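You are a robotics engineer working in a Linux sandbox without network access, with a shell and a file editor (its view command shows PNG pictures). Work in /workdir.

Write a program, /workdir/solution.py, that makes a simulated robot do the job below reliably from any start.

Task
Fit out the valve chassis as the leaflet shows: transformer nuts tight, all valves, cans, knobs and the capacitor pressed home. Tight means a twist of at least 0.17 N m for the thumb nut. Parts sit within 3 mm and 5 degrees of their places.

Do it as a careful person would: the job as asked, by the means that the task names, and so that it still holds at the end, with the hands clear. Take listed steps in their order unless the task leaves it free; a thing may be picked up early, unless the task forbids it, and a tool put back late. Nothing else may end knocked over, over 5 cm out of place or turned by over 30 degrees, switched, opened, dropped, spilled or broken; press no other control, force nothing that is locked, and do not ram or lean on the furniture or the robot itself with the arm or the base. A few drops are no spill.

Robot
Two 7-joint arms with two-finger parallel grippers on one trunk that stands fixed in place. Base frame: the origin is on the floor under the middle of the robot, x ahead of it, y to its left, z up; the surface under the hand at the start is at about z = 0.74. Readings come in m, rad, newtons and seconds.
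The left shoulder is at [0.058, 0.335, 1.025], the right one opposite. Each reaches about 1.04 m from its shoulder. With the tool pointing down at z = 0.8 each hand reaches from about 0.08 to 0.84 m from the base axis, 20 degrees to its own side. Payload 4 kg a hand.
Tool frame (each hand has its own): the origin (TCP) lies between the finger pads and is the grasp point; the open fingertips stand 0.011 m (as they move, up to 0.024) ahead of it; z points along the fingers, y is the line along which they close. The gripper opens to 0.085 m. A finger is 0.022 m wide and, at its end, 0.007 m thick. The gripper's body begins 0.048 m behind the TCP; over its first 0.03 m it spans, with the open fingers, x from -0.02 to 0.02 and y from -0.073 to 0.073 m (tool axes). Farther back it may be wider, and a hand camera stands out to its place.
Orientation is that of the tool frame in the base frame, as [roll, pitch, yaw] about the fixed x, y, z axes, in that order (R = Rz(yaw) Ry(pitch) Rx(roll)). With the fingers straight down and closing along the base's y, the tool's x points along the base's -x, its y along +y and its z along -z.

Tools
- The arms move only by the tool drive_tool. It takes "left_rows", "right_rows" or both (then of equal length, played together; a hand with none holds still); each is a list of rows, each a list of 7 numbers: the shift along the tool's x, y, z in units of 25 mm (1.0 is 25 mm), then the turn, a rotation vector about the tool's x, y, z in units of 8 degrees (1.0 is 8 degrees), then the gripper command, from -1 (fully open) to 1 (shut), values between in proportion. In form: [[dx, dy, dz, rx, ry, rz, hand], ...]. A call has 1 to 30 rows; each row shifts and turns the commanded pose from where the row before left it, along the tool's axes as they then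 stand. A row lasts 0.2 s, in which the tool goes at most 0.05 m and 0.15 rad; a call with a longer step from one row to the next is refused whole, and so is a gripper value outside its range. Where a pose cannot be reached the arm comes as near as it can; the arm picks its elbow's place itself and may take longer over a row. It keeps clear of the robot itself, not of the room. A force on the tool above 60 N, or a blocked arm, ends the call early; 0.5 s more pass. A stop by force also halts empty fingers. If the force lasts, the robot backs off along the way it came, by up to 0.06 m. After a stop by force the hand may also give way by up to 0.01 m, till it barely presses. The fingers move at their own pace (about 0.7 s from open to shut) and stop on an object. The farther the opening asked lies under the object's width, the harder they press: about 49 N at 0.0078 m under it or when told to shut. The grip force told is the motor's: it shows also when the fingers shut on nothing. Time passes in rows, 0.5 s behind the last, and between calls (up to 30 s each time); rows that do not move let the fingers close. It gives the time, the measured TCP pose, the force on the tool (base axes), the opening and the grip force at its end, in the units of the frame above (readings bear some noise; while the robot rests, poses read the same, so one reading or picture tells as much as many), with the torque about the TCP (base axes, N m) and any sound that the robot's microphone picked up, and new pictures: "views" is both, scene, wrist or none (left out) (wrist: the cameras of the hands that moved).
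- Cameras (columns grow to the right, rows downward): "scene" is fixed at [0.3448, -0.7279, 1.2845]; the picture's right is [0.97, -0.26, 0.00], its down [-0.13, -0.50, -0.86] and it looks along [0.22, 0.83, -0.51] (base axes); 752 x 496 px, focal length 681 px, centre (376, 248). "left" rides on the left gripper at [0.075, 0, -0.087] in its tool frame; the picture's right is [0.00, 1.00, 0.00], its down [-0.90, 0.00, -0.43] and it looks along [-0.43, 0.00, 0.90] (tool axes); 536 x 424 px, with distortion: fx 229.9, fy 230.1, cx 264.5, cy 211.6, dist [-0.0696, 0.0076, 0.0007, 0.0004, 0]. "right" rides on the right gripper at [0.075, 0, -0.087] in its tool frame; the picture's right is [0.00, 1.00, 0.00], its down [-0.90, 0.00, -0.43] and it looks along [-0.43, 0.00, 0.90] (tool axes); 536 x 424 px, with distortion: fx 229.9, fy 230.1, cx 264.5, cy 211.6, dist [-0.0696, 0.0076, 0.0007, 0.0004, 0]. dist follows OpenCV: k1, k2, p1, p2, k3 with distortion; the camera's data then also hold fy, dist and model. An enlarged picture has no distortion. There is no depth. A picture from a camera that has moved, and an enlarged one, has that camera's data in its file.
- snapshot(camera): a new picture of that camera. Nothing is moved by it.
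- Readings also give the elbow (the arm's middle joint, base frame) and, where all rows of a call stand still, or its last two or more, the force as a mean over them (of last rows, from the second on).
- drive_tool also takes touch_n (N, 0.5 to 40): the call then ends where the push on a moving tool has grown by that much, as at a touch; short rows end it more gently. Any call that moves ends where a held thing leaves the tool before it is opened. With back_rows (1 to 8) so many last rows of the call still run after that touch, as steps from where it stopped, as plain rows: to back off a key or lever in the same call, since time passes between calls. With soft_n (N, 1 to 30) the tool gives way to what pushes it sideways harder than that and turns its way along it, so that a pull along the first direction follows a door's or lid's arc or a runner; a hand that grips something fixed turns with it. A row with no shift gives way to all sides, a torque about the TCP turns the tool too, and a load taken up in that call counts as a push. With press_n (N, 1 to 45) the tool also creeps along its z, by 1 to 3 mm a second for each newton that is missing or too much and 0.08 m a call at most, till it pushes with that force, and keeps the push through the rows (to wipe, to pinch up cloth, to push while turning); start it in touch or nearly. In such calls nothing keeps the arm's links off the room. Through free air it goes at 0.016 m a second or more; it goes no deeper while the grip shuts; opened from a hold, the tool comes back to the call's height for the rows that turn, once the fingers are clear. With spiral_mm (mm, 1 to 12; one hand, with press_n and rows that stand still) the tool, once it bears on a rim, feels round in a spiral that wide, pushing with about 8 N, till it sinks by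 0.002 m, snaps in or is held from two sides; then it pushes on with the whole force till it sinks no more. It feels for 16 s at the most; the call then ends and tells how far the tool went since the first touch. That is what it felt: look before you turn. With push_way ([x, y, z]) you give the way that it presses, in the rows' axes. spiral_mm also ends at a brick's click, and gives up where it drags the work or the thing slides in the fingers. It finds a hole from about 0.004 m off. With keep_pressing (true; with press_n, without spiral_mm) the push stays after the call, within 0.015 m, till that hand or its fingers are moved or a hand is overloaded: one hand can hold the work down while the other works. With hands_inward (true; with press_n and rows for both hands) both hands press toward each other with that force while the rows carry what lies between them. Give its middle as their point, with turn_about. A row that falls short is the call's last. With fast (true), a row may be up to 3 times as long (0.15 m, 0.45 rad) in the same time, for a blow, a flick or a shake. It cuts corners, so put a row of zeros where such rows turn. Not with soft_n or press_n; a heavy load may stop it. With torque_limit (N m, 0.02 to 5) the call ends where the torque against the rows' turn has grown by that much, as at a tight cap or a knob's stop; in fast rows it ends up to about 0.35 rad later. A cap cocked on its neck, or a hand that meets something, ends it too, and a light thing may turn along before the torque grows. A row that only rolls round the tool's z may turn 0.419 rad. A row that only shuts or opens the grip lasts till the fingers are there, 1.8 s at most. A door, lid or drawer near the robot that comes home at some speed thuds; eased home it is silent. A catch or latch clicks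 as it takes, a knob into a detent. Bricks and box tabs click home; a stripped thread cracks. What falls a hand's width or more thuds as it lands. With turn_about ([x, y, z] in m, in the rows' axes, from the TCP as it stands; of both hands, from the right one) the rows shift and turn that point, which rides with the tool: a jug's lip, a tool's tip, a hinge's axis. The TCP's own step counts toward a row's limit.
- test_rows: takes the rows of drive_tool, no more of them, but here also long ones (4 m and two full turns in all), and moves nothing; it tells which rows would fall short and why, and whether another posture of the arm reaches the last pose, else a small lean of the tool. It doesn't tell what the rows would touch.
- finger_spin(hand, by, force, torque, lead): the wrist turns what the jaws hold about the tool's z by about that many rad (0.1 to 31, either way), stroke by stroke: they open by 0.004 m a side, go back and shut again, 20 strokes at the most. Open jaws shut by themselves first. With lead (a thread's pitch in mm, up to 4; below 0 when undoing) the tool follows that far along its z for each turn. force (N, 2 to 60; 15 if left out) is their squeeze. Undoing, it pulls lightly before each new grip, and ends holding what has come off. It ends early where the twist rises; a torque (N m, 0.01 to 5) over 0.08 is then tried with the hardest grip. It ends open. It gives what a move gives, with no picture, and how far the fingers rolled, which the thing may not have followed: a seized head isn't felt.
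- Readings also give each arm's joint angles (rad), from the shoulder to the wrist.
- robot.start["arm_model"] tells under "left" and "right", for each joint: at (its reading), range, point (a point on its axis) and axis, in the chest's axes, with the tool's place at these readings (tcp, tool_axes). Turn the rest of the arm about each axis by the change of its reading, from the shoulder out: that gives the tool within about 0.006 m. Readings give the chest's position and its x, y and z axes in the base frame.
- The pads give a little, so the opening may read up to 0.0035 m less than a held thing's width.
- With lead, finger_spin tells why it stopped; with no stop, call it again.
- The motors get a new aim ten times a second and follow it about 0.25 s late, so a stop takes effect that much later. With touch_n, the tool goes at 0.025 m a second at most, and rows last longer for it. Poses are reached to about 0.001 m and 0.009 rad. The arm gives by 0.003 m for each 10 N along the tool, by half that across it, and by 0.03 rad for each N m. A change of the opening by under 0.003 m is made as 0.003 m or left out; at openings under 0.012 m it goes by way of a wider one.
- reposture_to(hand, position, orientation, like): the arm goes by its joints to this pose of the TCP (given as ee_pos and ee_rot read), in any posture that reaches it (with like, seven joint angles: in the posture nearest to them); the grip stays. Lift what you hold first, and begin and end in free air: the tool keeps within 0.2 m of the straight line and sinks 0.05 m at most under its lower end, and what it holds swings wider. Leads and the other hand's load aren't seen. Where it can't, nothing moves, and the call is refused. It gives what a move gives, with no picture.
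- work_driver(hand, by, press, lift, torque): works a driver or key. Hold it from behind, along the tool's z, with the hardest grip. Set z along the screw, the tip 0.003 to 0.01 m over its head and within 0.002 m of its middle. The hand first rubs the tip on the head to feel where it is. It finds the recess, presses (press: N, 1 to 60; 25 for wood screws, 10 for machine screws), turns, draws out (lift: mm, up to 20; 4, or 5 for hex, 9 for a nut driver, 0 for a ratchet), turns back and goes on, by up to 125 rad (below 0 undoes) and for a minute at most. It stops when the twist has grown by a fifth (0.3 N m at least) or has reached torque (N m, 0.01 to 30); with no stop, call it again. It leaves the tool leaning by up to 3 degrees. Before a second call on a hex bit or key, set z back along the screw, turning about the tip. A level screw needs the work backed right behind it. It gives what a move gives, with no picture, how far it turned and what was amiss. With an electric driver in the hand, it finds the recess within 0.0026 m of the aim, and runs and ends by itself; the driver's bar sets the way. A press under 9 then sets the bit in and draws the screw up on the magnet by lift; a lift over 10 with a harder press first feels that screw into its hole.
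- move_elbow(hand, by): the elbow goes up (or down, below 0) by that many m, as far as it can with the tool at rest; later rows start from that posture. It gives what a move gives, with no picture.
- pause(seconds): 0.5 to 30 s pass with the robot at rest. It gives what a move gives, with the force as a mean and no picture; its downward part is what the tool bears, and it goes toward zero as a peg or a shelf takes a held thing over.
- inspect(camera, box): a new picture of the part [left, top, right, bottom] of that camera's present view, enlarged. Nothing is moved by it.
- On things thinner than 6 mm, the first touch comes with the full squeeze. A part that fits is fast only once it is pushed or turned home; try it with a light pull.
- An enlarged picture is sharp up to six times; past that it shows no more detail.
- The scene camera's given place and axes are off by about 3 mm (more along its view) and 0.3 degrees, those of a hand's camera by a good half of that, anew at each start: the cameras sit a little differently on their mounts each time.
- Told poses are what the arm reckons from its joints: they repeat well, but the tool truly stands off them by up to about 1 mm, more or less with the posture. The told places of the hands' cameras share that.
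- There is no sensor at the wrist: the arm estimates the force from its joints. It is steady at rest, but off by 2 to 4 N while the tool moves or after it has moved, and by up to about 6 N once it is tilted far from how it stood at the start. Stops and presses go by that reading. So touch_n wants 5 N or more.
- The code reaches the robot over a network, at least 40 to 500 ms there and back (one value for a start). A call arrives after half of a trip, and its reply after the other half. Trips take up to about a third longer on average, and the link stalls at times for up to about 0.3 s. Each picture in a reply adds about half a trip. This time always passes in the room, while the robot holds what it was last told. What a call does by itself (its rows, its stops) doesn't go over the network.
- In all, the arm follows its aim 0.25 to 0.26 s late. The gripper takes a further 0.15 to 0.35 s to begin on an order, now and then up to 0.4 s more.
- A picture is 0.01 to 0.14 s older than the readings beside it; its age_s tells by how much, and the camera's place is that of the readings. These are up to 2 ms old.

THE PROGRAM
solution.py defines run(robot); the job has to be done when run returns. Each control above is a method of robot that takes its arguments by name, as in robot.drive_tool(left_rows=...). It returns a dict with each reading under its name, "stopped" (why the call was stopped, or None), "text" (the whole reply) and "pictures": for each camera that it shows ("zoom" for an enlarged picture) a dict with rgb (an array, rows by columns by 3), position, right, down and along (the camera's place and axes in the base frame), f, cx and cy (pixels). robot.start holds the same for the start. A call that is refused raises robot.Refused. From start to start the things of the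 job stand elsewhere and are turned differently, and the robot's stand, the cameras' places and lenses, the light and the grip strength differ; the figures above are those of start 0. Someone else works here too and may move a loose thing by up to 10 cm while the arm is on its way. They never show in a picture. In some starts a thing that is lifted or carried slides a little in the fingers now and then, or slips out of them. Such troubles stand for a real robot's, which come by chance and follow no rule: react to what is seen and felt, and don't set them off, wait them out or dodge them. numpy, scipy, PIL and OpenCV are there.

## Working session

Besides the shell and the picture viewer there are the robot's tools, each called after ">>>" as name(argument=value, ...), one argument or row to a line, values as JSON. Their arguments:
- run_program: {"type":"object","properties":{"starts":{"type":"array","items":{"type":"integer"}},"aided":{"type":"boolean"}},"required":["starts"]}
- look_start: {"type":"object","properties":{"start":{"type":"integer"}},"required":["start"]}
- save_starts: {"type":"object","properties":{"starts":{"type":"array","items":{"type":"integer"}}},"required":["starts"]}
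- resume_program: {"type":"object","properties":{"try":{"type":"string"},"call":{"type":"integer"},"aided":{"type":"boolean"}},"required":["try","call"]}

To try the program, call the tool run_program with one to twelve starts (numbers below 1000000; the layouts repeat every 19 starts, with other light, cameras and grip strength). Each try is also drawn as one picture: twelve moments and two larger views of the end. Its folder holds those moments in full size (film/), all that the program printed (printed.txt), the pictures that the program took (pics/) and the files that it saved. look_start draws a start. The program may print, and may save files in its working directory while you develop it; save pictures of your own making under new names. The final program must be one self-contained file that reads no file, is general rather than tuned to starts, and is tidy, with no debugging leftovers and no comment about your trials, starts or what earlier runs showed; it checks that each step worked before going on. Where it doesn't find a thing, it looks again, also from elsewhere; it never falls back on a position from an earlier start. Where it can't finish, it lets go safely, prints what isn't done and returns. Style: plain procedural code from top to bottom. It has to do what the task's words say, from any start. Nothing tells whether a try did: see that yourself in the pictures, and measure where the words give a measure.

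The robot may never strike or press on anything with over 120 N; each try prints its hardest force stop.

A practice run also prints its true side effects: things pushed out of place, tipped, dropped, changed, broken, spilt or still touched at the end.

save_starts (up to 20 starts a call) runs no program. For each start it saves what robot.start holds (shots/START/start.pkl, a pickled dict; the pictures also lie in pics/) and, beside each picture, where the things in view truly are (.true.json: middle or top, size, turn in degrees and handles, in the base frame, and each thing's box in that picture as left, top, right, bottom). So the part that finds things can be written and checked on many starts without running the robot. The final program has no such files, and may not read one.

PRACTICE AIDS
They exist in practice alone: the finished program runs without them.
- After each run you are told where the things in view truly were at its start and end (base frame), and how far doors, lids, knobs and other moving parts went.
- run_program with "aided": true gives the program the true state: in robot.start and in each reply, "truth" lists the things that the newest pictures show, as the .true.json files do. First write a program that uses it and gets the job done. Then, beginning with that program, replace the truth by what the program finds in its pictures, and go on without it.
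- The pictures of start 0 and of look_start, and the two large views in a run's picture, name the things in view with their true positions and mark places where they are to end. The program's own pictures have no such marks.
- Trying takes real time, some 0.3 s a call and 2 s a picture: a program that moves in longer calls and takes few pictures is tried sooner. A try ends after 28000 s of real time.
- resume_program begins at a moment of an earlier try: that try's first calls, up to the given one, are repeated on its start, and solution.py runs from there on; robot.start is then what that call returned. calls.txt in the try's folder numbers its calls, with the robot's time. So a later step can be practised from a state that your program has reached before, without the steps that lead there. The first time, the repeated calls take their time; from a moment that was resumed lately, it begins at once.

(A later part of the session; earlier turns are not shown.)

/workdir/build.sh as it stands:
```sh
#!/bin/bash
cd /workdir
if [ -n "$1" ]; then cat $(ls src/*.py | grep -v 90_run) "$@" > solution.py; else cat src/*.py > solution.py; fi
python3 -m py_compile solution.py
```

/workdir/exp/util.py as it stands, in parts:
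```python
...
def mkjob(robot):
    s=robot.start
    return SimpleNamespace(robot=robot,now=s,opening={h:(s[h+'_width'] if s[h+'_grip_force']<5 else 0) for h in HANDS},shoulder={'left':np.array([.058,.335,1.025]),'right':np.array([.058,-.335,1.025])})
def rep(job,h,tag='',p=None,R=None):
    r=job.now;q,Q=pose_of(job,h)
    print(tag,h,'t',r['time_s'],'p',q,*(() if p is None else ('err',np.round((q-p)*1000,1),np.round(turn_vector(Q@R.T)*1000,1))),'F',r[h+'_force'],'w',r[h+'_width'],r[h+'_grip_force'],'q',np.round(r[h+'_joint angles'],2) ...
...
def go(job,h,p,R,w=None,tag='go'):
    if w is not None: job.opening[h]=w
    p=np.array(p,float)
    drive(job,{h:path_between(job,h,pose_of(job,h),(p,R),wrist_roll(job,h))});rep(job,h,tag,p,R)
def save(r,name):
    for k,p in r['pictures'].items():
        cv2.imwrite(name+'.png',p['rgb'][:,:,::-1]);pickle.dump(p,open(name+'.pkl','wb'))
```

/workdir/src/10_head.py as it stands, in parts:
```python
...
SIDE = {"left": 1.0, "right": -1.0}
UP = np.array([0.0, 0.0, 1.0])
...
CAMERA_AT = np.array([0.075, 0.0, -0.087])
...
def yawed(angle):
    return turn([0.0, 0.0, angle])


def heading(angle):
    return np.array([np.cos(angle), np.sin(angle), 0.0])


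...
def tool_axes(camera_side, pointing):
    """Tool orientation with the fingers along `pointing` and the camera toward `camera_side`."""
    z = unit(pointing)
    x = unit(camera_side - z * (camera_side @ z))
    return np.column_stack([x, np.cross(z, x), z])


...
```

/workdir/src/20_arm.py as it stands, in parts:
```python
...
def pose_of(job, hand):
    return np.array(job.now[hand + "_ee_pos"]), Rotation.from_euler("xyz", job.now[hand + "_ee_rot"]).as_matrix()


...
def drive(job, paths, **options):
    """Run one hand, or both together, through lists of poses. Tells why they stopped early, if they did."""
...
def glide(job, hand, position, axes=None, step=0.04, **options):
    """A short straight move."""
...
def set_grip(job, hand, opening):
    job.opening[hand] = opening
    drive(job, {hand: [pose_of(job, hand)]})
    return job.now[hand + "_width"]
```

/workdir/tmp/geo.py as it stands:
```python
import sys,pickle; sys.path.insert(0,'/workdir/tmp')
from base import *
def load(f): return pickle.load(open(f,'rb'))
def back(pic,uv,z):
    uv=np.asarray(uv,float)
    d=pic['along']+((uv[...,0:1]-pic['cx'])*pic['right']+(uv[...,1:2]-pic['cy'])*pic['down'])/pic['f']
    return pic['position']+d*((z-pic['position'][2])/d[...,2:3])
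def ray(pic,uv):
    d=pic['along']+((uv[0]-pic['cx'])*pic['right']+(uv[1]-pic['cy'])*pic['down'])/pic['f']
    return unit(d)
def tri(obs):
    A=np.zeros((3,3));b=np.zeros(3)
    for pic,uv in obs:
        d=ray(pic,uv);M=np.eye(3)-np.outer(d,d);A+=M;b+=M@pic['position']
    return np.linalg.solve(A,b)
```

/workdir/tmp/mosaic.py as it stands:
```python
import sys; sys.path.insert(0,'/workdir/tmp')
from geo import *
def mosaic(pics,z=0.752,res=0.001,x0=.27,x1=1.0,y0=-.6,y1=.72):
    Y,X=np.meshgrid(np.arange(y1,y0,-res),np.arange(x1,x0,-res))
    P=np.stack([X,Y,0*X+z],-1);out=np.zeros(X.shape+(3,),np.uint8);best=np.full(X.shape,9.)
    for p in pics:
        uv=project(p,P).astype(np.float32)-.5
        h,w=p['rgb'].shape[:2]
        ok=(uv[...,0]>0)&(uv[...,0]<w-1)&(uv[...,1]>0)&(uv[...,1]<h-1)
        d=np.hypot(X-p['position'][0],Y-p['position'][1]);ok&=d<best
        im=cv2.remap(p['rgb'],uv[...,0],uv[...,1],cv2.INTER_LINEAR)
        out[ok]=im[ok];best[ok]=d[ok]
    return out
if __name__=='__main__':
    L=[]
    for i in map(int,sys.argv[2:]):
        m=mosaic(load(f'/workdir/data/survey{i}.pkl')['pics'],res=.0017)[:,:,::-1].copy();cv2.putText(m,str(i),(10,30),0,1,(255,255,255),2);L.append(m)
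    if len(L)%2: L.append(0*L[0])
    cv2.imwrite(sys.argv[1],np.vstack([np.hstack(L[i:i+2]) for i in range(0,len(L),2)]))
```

View /workdir/start0/pics/000_scene.png

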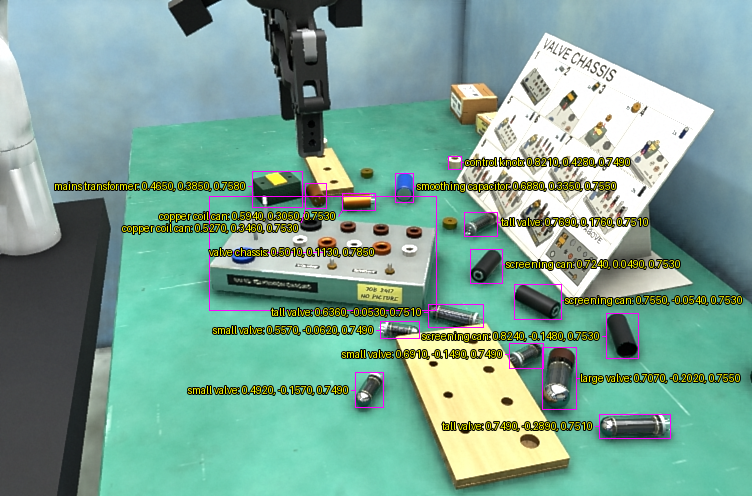

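```bash
cd /workdir && python3 tmp/mosaic.py tmp/m.png 0 1 2 3 4 5 && python3 -c "
import pickle
d=pickle.load(open('data/survey0.pkl','rb'))
for t in d['truth']: print(t)
print({k:v for k,v in d['pics'][0].items() if k!='rgb'}, d['pics'][0]['rgb'].shape)
"; cat tmp/fitch.py; cat tmp/truth.py
```

```text
{'name': 'valve chassis', 'centre': [0.501, 0.113, 0.785], 'size': [0.3, 0.16, 0.091], 'yaw': -25.0, 'tilt': 0, 'foot_top_z': [0.74, 0.831]}
{'name': 'mains transformer', 'centre': [0.465, 0.385, 0.758], 'size': [0.052, 0.072, 0.037], 'yaw': 105.0, 'tilt': 0, 'foot_top_z': [0.74, 0.777]}
{'name': 'small valve', 'centre': [0.691, -0.149, 0.749], 'size': [0.019, 0.019, 0.051], 'yaw': -67.0, 'tilt': 91, 'foot_top_z': [0.736, 0.762]}
{'name': 'small valve', 'centre': [0.557, -0.062, 0.749], 'size': [0.019, 0.019, 0.051], 'yaw': -121.0, 'tilt': 90, 'foot_top_z': [0.739, 0.76]}
{'name': 'small valve', 'centre': [0.492, -0.157, 0.749], 'size': [0.019, 0.019, 0.051], 'yaw': 144.0, 'tilt': 91, 'foot_top_z': [0.736, 0.762]}
{'name': 'tall valve', 'centre': [0.636, -0.053, 0.751], 'size': [0.022, 0.022, 0.073], 'yaw': 53.0, 'tilt': 91, 'foot_top_z': [0.736, 0.765]}
{'name': 'tall valve', 'centre': [0.769, 0.176, 0.751], 'size': [0.022, 0.022, 0.073], 'yaw': -60.0, 'tilt': 90, 'foot_top_z': [0.739, 0.763]}
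{'name': 'tall valve', 'centre': [0.749, -0.289, 0.751], 'size': [0.022, 0.022, 0.073], 'yaw': 79.0, 'tilt': 91, 'foot_top_z': [0.736, 0.765]}
{'name': 'large valve', 'centre': [0.707, -0.202, 0.755], 'size': [0.031, 0.031, 0.089], 'yaw': -34.0, 'tilt': 91, 'foot_top_z': [0.734, 0.776]}
{'name': 'copper coil can', 'centre': [0.594, 0.305, 0.753], 'size': [0.026, 0.026, 0.056], 'yaw': -7.0, 'tilt': 90, 'foot_top_z': [0.74, 0.766]}
{'name': 'copper coil can', 'centre': [0.527, 0.346, 0.753], 'size': [0.026, 0.026, 0.056], 'yaw': -176.0, 'tilt': 90, 'foot_top_z': [0.737, 0.768]}
{'name': 'smoothing capacitor', 'centre': [0.688, 0.335, 0.755], 'size': [0.031, 0.031, 0.065], 'yaw': 72.0, 'tilt': 90, 'foot_top_z': [0.74, 0.771]}
{'name': 'screening can', 'centre': [0.755, -0.054, 0.753], 'size': [0.026, 0.026, 0.059], 'yaw': 115.0, 'tilt': 90, 'foot_top_z': [0.74, 0.766]}
{'name': 'screening can', 'centre': [0.824, -0.148, 0.753], 'size': [0.026, 0.026, 0.059], 'yaw': -110.0, 'tilt': 90, 'foot_top_z': [0.74, 0.766]}
{'name': 'screening can', 'centre': [0.724, 0.049, 0.753], 'size': [0.026, 0.026, 0.059], 'yaw': 45.0, 'tilt': 90, 'foot_top_z': [0.74, 0.766]}
{'name': 'control knob', 'centre': [0.821, 0.428, 0.749], 'size': [0.026, 0.026, 0.017], 'yaw': -37.0, 'tilt': 0, 'foot_top_z': [0.74, 0.757]}
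{'position': array([ 0.3693, -0.4388,  1.1014]), 'right': array([ 0.0017,  1.    , -0.001 ]), 'down': array([ 0.9029, -0.0011,  0.4299]), 'along': array([ 0.4299, -0.0017, -0.9029]), 'f': 427.0, 'cx': 269.3, 'cy': 367.0, 'age_s': 0.021, 'hand': 'right', 'pose': (array([ 0.4453, -0.4398,  1.0134]), array([[-9.99999824e-01, -5.92653451e-04, -3.51238236e-07],
       [-5.92653555e-04,  9.99999649e-01,  5.92653451e-04],
       [ 2.64697796e-23,  5.92653555e-04, -9.99999824e-01]])), 'q': [-0.977, 0.414, -0.993, 1.649, 0.361, 1.276, 3.058]} (421, 536, 3)
import sys; sys.path.insert(0,'/workdir/tmp')
from geo import *
from scipy.optimize import least_squares
from scipy.ndimage import map_coordinates,gaussian_filter
np.set_printoptions(precision=4,suppress=True,linewidth=150)
d='/workdir/runs/004_start0/'
pics=[load(d+f'c{k}{s}.pkl') for k in range(4) for s in ('','_0','_1','_2')]
rings={'w1':[-.040,-.001,.054,.0102],'o1':[0,-.001,.054,.0135],'w2':[.04,-.001,.054,.0102],'o2':[.08,-.001,.054,.0135],'w3':[.12,-.001,.054,.0102],
'b1':[.02,.053,.054,.0115],'b2':[.07,.053,.054,.0115],'b3':[.12,.053,.054,.0115],'big':[-.038,.053,.054,.0165],'cap':[-.108,-.053,.054,.0165]}
N=list(rings)
def adj(p,m):
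    q=dict(p);A=np.array([p['right'],p['down'],p['along']]).T
    q['position']=p['position']+A@m[:3];A=A@rotv(m[3:6]);q['right'],q['down'],q['along']=A.T;return q
Rc=rz(np.radians(-25));C=np.array([.501,.113,.74])
# per view pose from hand-picked ring centres in the rectified views
pk=[[(304,224),(405,225),(505,224),(604,225),(706,224),(455,89),(581,89),(707,89),(310,89),(134,354)],
[(1094,222),(1196,222),(1296,222),(1397,222),None,(1246,87),(1371,87),None,(1102,86),(924,352)],
[(293,683),(394,683),(494,683),(595,683),(695,683),(444,548),(569,548),(694,548),(299,548),(122,814)],
[(1106,682),(1207,682),(1308,682),(1410,682),(1512,682),(1258,545),(1385,545),(1512,545),(1111,546),None]]
M=[]
for k in range(4):
    p=pics[4*k];X=[];U=[]
    for n,q in zip(N,pk[k]):
        if q is None: continue
        a=np.array([(q[0]%800)*.0004-.16,.09-(q[1]%450)*.0004,.054]);U.append(project(p,C+Rc@a));X.append(C+Rc@rings[n][:3])
    r=least_squares(lambda m:np.r_[(project(adj(p,m),np.array(X))-U).ravel(),m[:3]*100,m[3:]*100],np.zeros(6),x_scale=1e-3);M.append(r.x);print(r.x)
x=np.r_[np.ravel(M),np.array([rings[n] for n in N]).ravel()];x0=x.copy()
th=np.linspace(0,2*np.pi,60,endpoint=False)
def circ(g,th): return C+(np.array([g[0],g[1],g[2]])+g[3]*np.c_[np.cos(th),np.sin(th),0*th])@Rc.T
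ims=[gaussian_filter(p['rgb'].astype(float),(0.7,0.7,0)) for p in pics]
def cams(x): return [adj(p,x[6*(i//4):6*(i//4)+6]) for i,p in enumerate(pics)]
for it,rng in enumerate((.001,.0007,.0005,.0005)):
    obs=[]
    for i,q in enumerate(cams(x)):
        for j in range(len(N)):
            g=x[24+4*j:28+4*j];uv=project(q,circ(g,th));n=project(q,circ(g+[0,0,0,rng],th))-uv
            ok=(uv[:,0]>8)&(uv[:,0]<528)&(uv[:,1]>8)&(uv[:,1]<(375 if i%4==0 else 413))
            if ok.sum()<30: continue
            s=np.linspace(-1,1,41);pts=uv[:,None]+s[None,:,None]*n[:,None]
            v=np.stack([map_coordinates(ims[i][...,c],[pts[...,1]-0.5,pts[...,0]-0.5],order=3,mode='nearest') for c in range(3)],-1)
            gr=np.linalg.norm(np.gradient(v,axis=1),axis=-1);k=gr.argmax(1);ok&=(k>0)&(k<40)
            e=pts[np.arange(len(th)),k]
            obs.append((i,j,th[ok],e[ok],n[ok]/np.linalg.norm(n[ok],axis=1)[:,None]))
    def res(x):
        Q=cams(x);G=x[24:].reshape(-1,4)
        return np.concatenate([((project(Q[i],circ(G[j],t))-e)*n).sum(1)*900/Q[i]['f'] for i,j,t,e,n in obs]+[x[:24]*100,1e5*(G[[0,4],:3]-x0[24:].reshape(-1,4)[[0,4],:3]).ravel(),1e5*(G[[5],2]-.054)])
    r=least_squares(res,x,loss='soft_l1',x_scale=1e-3);x=r.x;print(np.median(abs(r.fun)));
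print(x[:24].reshape(4,6))
for j,n in enumerate(N): print(n,x[24+4*j:28+4*j])
Q=cams(x);pickle.dump(Q,open('/workdir/tmp/fit.pkl','wb'))
import json,glob
def things(i):
    out={}
    for c in ('scene','left','right'):
        for t in json.load(open(f'/workdir/shots/{i}/pics/000_{c}.true.json'))['things']:
            out[(t['name'],tuple(t['centre']))]=t
    return sorted(out.values(),key=lambda t:t['name'])
```

View /workdir/tmp/m.png

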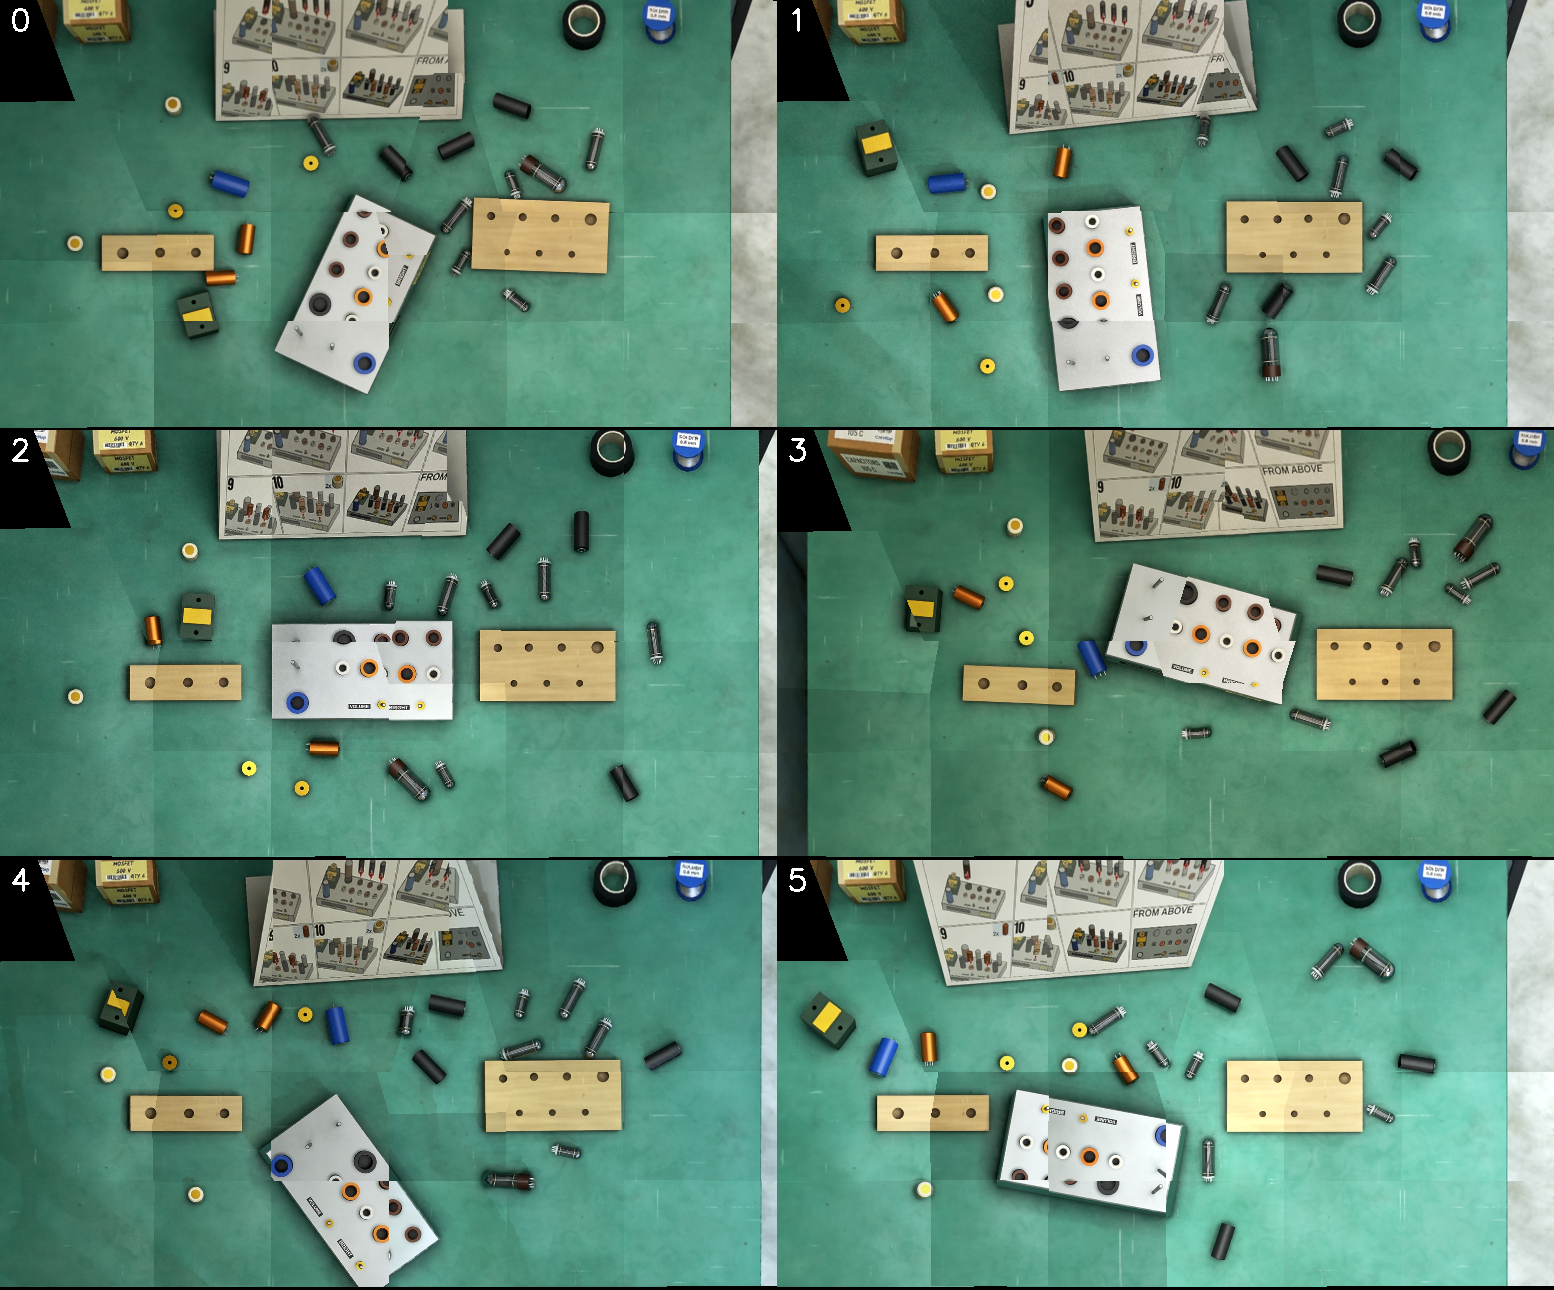

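```bash
cd /workdir && cat tmp/base.py; cat > tmp/q.py <<'E'
import sys; sys.path.insert(0,'/workdir/tmp')
from geo import *
from mosaic import mosaic
d=load('/workdir/data/survey2.pkl')
for t in d['truth']: print(t['name'],t['centre'],t['yaw'],t['tilt'])
m=mosaic(d['pics'],z=.753,res=.0005,x0=.33,x1=.8,y0=0,y1=.65)
cv2.imwrite('/workdir/tmp/m.png',m[:,:,::-1])
E
python3 tmp/q.py
```

```text
import numpy as np, cv2
from scipy.spatial.transform import Rotation as Rot

CAM_AT = np.array([0.075, 0.0, -0.087])
DOWN = np.array([[-1.0,0,0],[0,1,0],[0,0,-1]])
S = {}

def unit(v):
    v=np.asarray(v,float); return v/np.linalg.norm(v)
def rotv(v): return Rot.from_rotvec(np.asarray(v,float)).as_matrix()
def rz(a): return rotv([0,0,a])
def note(r):
    S['last']=r
    return r
def pose(h):
    r=S['last']
    return np.array(r[h+'_ee_pos']), Rot.from_euler('xyz',r[h+'_ee_rot']).as_matrix()
def gcmd(w): return float(np.clip(1-2*w/0.085,-1,1))
def rows_to(p0,R0,p1,R1,g,step=0.045,turn=0.14):
    rv=Rot.from_matrix(R0.T@R1).as_rotvec()
    n=int(max(1,np.ceil(np.linalg.norm(p1-p0)/step),np.ceil(np.linalg.norm(rv)/turn)))
    rows=[];R=R0
    for i in range(n):
        d=R.T@(p1-p0)/n
        rows.append(list(d/0.025)+list(rv/n/np.radians(8))+[g])
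        R=R@rotv(rv/n)
    return [[float(x) for x in r] for r in rows]
def move(robot,h,p,R,g=-1,step=0.045,**kw):
    p0,R0=pose(h)
    rows=rows_to(p0,R0,np.array(p,float),R,g,step)
    for i in range(0,len(rows),30):
        r=note(robot.drive_tool(**{h+'_rows':rows[i:i+30]},views='none',**kw))
        if r['stopped']: print('STOP',r['stopped']); break
    return r
def save(pic,name):
    import pickle
    cv2.imwrite(name+'.png',pic['rgb'][:,:,::-1])
    pickle.dump(pic,open(name+'.pkl','wb'))
TILT=np.arctan2(0.43,0.903)
def project(pic,P):
    d=np.asarray(P,float)-pic['position']
    x=d@pic['right'];y=d@pic['down'];z=d@pic['along']
    u=x/z;v=y/z
    if 'dist' in pic:
        k1,k2,p1,p2,k3=pic['dist'];r2=u*u+v*v
        g=1+k1*r2+k2*r2*r2+k3*r2**3
        u,v=u*g+2*p1*u*v+p2*(r2+2*u*u),v*g+p1*(r2+2*v*v)+2*p2*u*v
    return np.stack([pic['cx']+pic['f']*u,pic['cy']+pic.get('fy',pic['f'])*v],-1)
def campic(robot,h):
    p,R=pose(h);s=robot.start['pictures'][h]
    c=dict(s);c['position']=p+R@CAM_AT;c['right']=R[:,1];c['down']=R@[-np.cos(TILT),0,-np.sin(TILT)];c['along']=R@[-np.sin(TILT),0,np.cos(TILT)]
    return c
def zoom_at(robot,h,P,times,name=None):
    u,v=project(campic(robot,h),P)
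    w,hh=536/times,424/times
    l=int(np.clip(u-w/2,0,536-w));t=int(np.clip(v-hh/2,0,424-hh))
    pic=robot.inspect(camera=h,box=[l,t,int(l+w),int(t+hh)])['pictures']['zoom']
    if name: save(pic,name)
    return pic
def view(robot,h,P,dist,yaw=0,pitch=0,g=-1):
    """tool yawed and pitched; P on the camera ray 10 degrees from the tool z"""
    R=rz(np.radians(yaw))@rotv([0,-np.radians(pitch),0])@DOWN
    ray=R@np.array([-np.sin(0.17),0,np.cos(0.17)])
    return move(robot,h,np.array(P)-ray*dist-R@CAM_AT,R,g)
def move2(robot,goals,g=-1):
    L={}
    n=max(len(rows_to(*pose(h),np.array(p,float),R,g)) for h,(p,R) in goals.items())
    for h,(p,R) in goals.items():
        rows=rows_to(*pose(h),np.array(p,float),R,g)
        L[h+'_rows']=[[x*len(rows)/n for x in rows[0][:6]]+[g]]*0
        p0,R0=pose(h);rv=Rot.from_matrix(R0.T@R).as_rotvec()/n
        for i in range(n):
            L[h+'_rows'].append([float(x) for x in list(R0.T@(np.array(p)-pose(h)[0])/n/0.025)+list(rv/np.radians(8))+[g]]);R0=R0@rotv(rv)
    r=note(robot.drive_tool(**L,views='none'))
    if r['stopped']: print('STOP',r['stopped'])
    return r
valve chassis [0.59, 0.1, 0.785] -90.0 0
mains transformer [0.681, 0.383, 0.758] -94.0 0
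small valve [0.414, -0.037, 0.749] 122.0 91
small valve [0.717, 0.057, 0.749] 85.0 91
small valve [0.721, -0.113, 0.749] 119.0 91
tall valve [0.719, -0.041, 0.751] 75.0 91
tall valve [0.64, -0.393, 0.751] -79.0 91
tall valve [0.746, -0.206, 0.751] 93.0 91
large valve [0.404, 0.023, 0.755] 138.0 91
copper coil can [0.656, 0.458, 0.753] -173.0 90
copper coil can [0.458, 0.171, 0.753] 87.0 90
smoothing capacitor [0.734, 0.177, 0.755] 32.0 90
screening can [0.4, -0.341, 0.753] -150.0 90
screening can [0.825, -0.268, 0.753] 0.0 90
screening can [0.81, -0.137, 0.753] -41.0 90
control knob [0.547, 0.592, 0.749] -58.0 0
```

View /workdir/tmp/m.png

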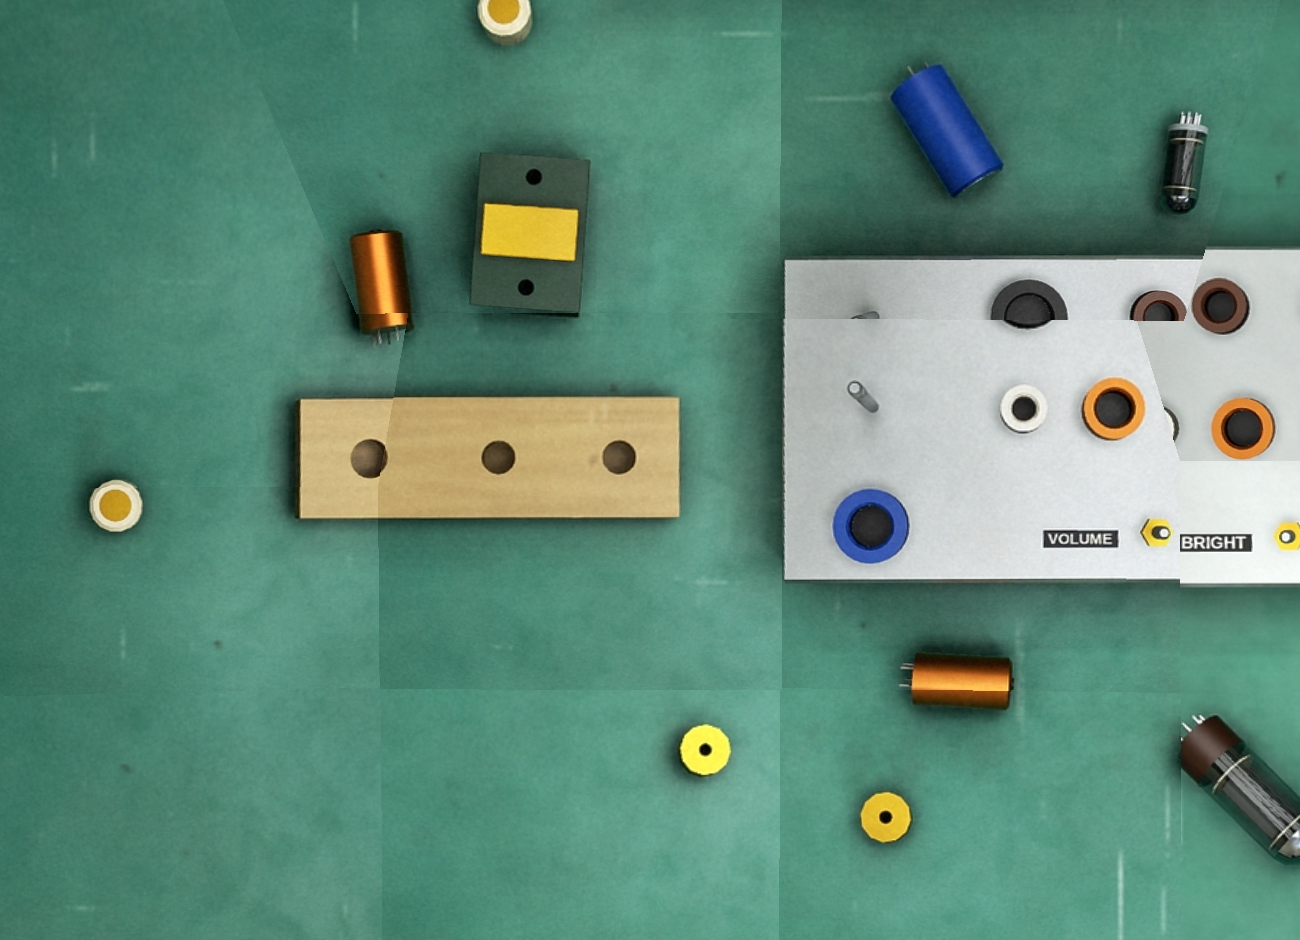

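```bash
cd /workdir && cat >> exp/util.py <<'E'
def gl(job,h,p,R=None,tag='gl',**kw):
    p=np.array(p,float);glide(job,h,p,R,**kw);rep(job,h,tag,p,pose_of(job,h)[1] if R is None else R)
def grip(job,h,w):
    set_grip(job,h,w);rep(job,h,'grip')
def still(job,h,n=3,tag='still',**kw):
    drive(job,{h:[pose_of(job,h)]*n},**kw);rep(job,h,tag)
def scene_zoom(job,P,name,half=55):
    s=job.robot.start['pictures']['scene'] if not hasattr(job,'sc') else job.sc
    d=np.array(P)-s['position'];u=s['cx']+s['f']*(d@s['right'])/(d@s['along']);v=s['cy']+s['f']*(d@s['down'])/(d@s['along'])
    save(job.robot.inspect(camera='scene',box=[int(u-half*1.5),int(v-half),int(u+half*1.5),int(v+half)]),name)
def other_look(job,h,P,name,dist=.16,az=None,el=.35):
    az=-SIDE[h]*np.pi/2 if az is None else az
    d=heading(az)*np.cos(el)-UP*np.sin(el)
    R=tool_axes(UP,d);go(job,h,np.array(P)-d*dist-R@CAMERA_AT,R,.085,'look')
    save(job.robot.inspect(camera=h,box=[200,50,330,153]),name)
E
cat > exp/e3.py <<'E'
def run(robot):
    job=mkjob(robot);h='left'
    C=np.array([.59,.1,.74]);Rc=yawed(np.radians(-90))
    ch=lambda *p:C+Rc@np.array(p)
    go(job,'right',[.45,-.35,1.0],tool_axes(heading(0),-UP))
    R=tool_axes(heading(np.radians(-4)),-UP)
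    go(job,h,[.681,.383,.9],R,.075)
    gl(job,h,[.681,.383,.80],R)
    gl(job,h,[.681,.383,.775],R,touch_n=8)
    grip(job,h,0)
    gl(job,h,[.681,.383,.93],R)
    save(robot.snapshot(camera=h),'tr_held')
    R=tool_axes(heading(0),-UP)
    go(job,h,ch(-.108,.026,.16),R)
    gl(job,h,ch(-.108,.026,.035+.096),R)
    gl(job,h,ch(-.108,.026,.035+.043),R,touch_n=10,step=.004)
    print(job.now['text'])
    grip(job,h,.07)
    gl(job,h,ch(-.108,.026,.2),R)
    for n,s,k in (([.4238,.2972],0.,'a'),([.3903,.207],.052,'b')):
        R=tool_axes(heading(np.pi/2),-UP)
        go(job,h,[*n,.9],R,.04)
        gl(job,h,[*n,.78],R);gl(job,h,[*n,.74+.0245+.004],R)
        grip(job,h,0);grip(job,h,.04)
        R=tool_axes(heading(0),-UP)
        gl(job,h,[*n,.74+.0245+.004],R)
        grip(job,h,0)
        gl(job,h,[*n,.93],R)
        save(robot.snapshot(camera=h),'nut_held'+k)
        go(job,h,ch(-.108,s,.17),R)
        gl(job,h,ch(-.108,s,.091+.0285+.004),R)
        gl(job,h,ch(-.108,s,.078+.0285),R,touch_n=6,step=.002)
        still(job,h,press_n=10,spiral_mm=3);print(job.now['text'])
        save(robot.inspect(camera=h,box=[200,200,330,303]),'nut_on'+k)
        for i in range(3):
            job.now=robot.finger_spin(hand=h,by=12,force=15,torque=.25,lead=1.0);rep(job,h,'spin');print(job.now['text'])
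        job.opening[h]=.04
        gl(job,h,ch(-.108,s,.2),None)
    other_look(job,'right',ch(-.108,.026,.08),'side',dist=.25,az=np.pi/2,el=.5)
E
./build.sh exp/util.py exp/e3.py
```

```text
(no output)
```

>>> run_program(
  starts=[2],
  aided=true,
)

```text
start 2: the program ran to its end; ended at 441 s after 50 calls; force stops 0; side effects: none; picture: runs/010_start2/film.png
truly, at the start (base frame, m): valve chassis middle [0.59, 0.1, 0.785], turned -90.0 degrees; mains transformer middle [0.681, 0.383, 0.758], turned -94.0 degrees; small valve middle [0.414, -0.037, 0.749], turned 122.0 degrees; small valve middle [0.717, 0.057, 0.749], turned 85.0 degrees; small valve middle [0.721, -0.113, 0.749], turned 119.0 degrees; tall valve middle [0.719, -0.041, 0.751], turned 75.0 degrees; tall valve middle [0.64, -0.393, 0.751], turned -79.0 degrees; tall valve middle [0.746, -0.206, 0.751], turned 93.0 degrees; large valve middle [0.404, 0.023, 0.755], turned 138.0 degrees; copper coil can middle [0.656, 0.458, 0.753], turned -173.0 degrees; copper coil can middle [0.458, 0.171, 0.753], turned 87.0 degrees; smoothing capacitor middle [0.734, 0.177, 0.755], turned 32.0 degrees; screening can middle [0.4, -0.341, 0.753], turned -150.0 degrees; screening can middle [0.825, -0.268, 0.753], turned 0.0 degrees; screening can middle [0.81, -0.137, 0.753], turned -41.0 degrees; control knob middle [0.547, 0.592, 0.749], turned -58.0 degrees
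truly, at the end (base frame, m): valve chassis middle [0.589, 0.1, 0.785], turned -90.0 degrees; mains transformer middle [0.656, 0.29, 0.758], turned -102.0 degrees; small valve middle [0.414, -0.037, 0.749], turned 122.0 degrees; small valve middle [0.717, 0.057, 0.749], turned 85.0 degrees; small valve middle [0.721, -0.113, 0.749], turned 119.0 degrees; tall valve middle [0.719, -0.041, 0.751], turned 75.0 degrees; tall valve middle [0.64, -0.393, 0.751], turned -79.0 degrees; tall valve middle [0.746, -0.206, 0.751], turned 93.0 degrees; large valve middle [0.404, 0.023, 0.755], turned 138.0 degrees; copper coil can middle [0.656, 0.458, 0.753], turned -173.0 degrees; copper coil can middle [0.458, 0.171, 0.753], turned 87.0 degrees; smoothing capacitor middle [0.734, 0.177, 0.755], turned 32.0 degrees; screening can middle [0.4, -0.341, 0.753], turned -150.0 degrees; screening can middle [0.825, -0.268, 0.753], turned 0.0 degrees; screening can middle [0.81, -0.137, 0.753], turned -41.0 degrees; control knob middle [0.547, 0.592, 0.749], turned -58.0 degrees
 0.0], [0.0, 0.0, 1.0]]
fingers rolled: 12.008
strokes: 5
spin left t 374.6 p [0.6408 0.2086 0.8501] F [1.1, -1.1, -1.1] w 0.0377 0.0 q [ 0.    0.92 -0.44  1.14  0.38  1.19  1.62] None {'left_mean force': [1.01, -1.07, -1.01], 'right_mean force': [0.14, 1.29, -0.32], 'fingers rolled': 12.008, 'strokes': 5}
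time_s: 374.6
left_ee_pos: [0.6408, 0.2086, 0.8501]
left_ee_rot: [3.108, -0.004, -2.06]
left_force: [1.1, -1.1, -1.1]
left_mean force: [1.01, -1.07, -1.01]
left_wrist_torque: [0.17, 0.25, -0.13]
left_width: 0.0377
left_grip_force: 0.0
left_joint angles: [0.005, 0.916, -0.44, 1.145, 0.375, 1.19, 1.618]
left_elbow: [0.3919, 0.3342, 1.2832]
right_ee_pos: [0.4498, -0.35, 0.9992]
right_ee_rot: [-3.142, -0.005, 0.0]
right_force: [0.2, 1.6, -0.3]
right_mean force: [0.14, 1.29, -0.32]
right_wrist_torque: [-0.37, 0.05, 0.03]
right_width: 0.0853
right_grip_force: 0.1
right_joint angles: [-0.148, 0.246, -0.117, 1.735, 0.031, 1.159, 0.023]
right_elbow: [0.16, -0.35, 1.433]
chest position: [0.0001, 0.0001, 1.0248]
chest axes: [[1.0, 0.0, 0.0], [0.0, 1.0, 0.0], [0.0, 0.0, 1.0]]
fingers rolled: 12.008
strokes: 5
spin left t 435.2 p [0.6412 0.2088 0.8478] F [2.4, -1.4, -1.4] w 0.0377 0.2 q [ 0.06  0.9  -0.3   1.15  0.25  1.17  1.14] None {'left_mean force': [1.99, -1.49, -1.32], 'right_mean force': [0.14, 1.49, -0.7], 'fingers rolled': 12.008, 'strokes': 5}
time_s: 435.2
left_ee_pos: [0.6412, 0.2088, 0.8478]
left_ee_rot: [3.108, 0.011, -1.503]
left_force: [2.4, -1.4, -1.4]
left_mean force: [1.99, -1.49, -1.32]
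left_wrist_torque: [0.34, 0.4, -0.05]
left_width: 0.0377
left_grip_force: 0.2
left_joint angles: [0.065, 0.897, -0.3, 1.147, 0.253, 1.168, 1.138]
left_elbow: [0.3871, 0.3151, 1.289]
right_ee_pos: [0.4498, -0.35, 0.9992]
right_ee_rot: [-3.142, -0.005, 0.0]
right_force: [0.1, 1.7, -0.7]
right_mean force: [0.14, 1.49, -0.7]
right_wrist_torque: [-0.25, 0.12, 0.15]
right_width: 0.0853
right_grip_force: 0.1
right_joint angles: [-0.148, 0.246, -0.117, 1.735, 0.031, 1.159, 0.023]
right_elbow: [0.16, -0.35, 1.433]
chest position: [0.0001, 0.0001, 1.0248]
chest axes: [[1.0, 0.0, 0.0], [0.0, 1.0, 0.0], [0.0, 0.0, 1.0]]
fingers rolled: 12.008
strokes: 5
gl left t 436.4 p [0.6415 0.2079 0.9404] err [-0.5 -0.1  0.4] [0. 0. 0.] F [0.3, -0.9, -0.5] w 0.0408 0.0 q [ 0.07  0.81 -0.32  1.    0.23  1.39  1.16] None {}
look right t 440.3 p [0.6168 0.029  0.8319] err [ 0.8  0.  -0.4] [-2.8 -0.3 -2.3] F [1.8, 2.4, -4.2] w 0.0853 0.0 q [-0.32  1.35 -1.02  1.38 -0.16  0.57  1.69] None {}
```

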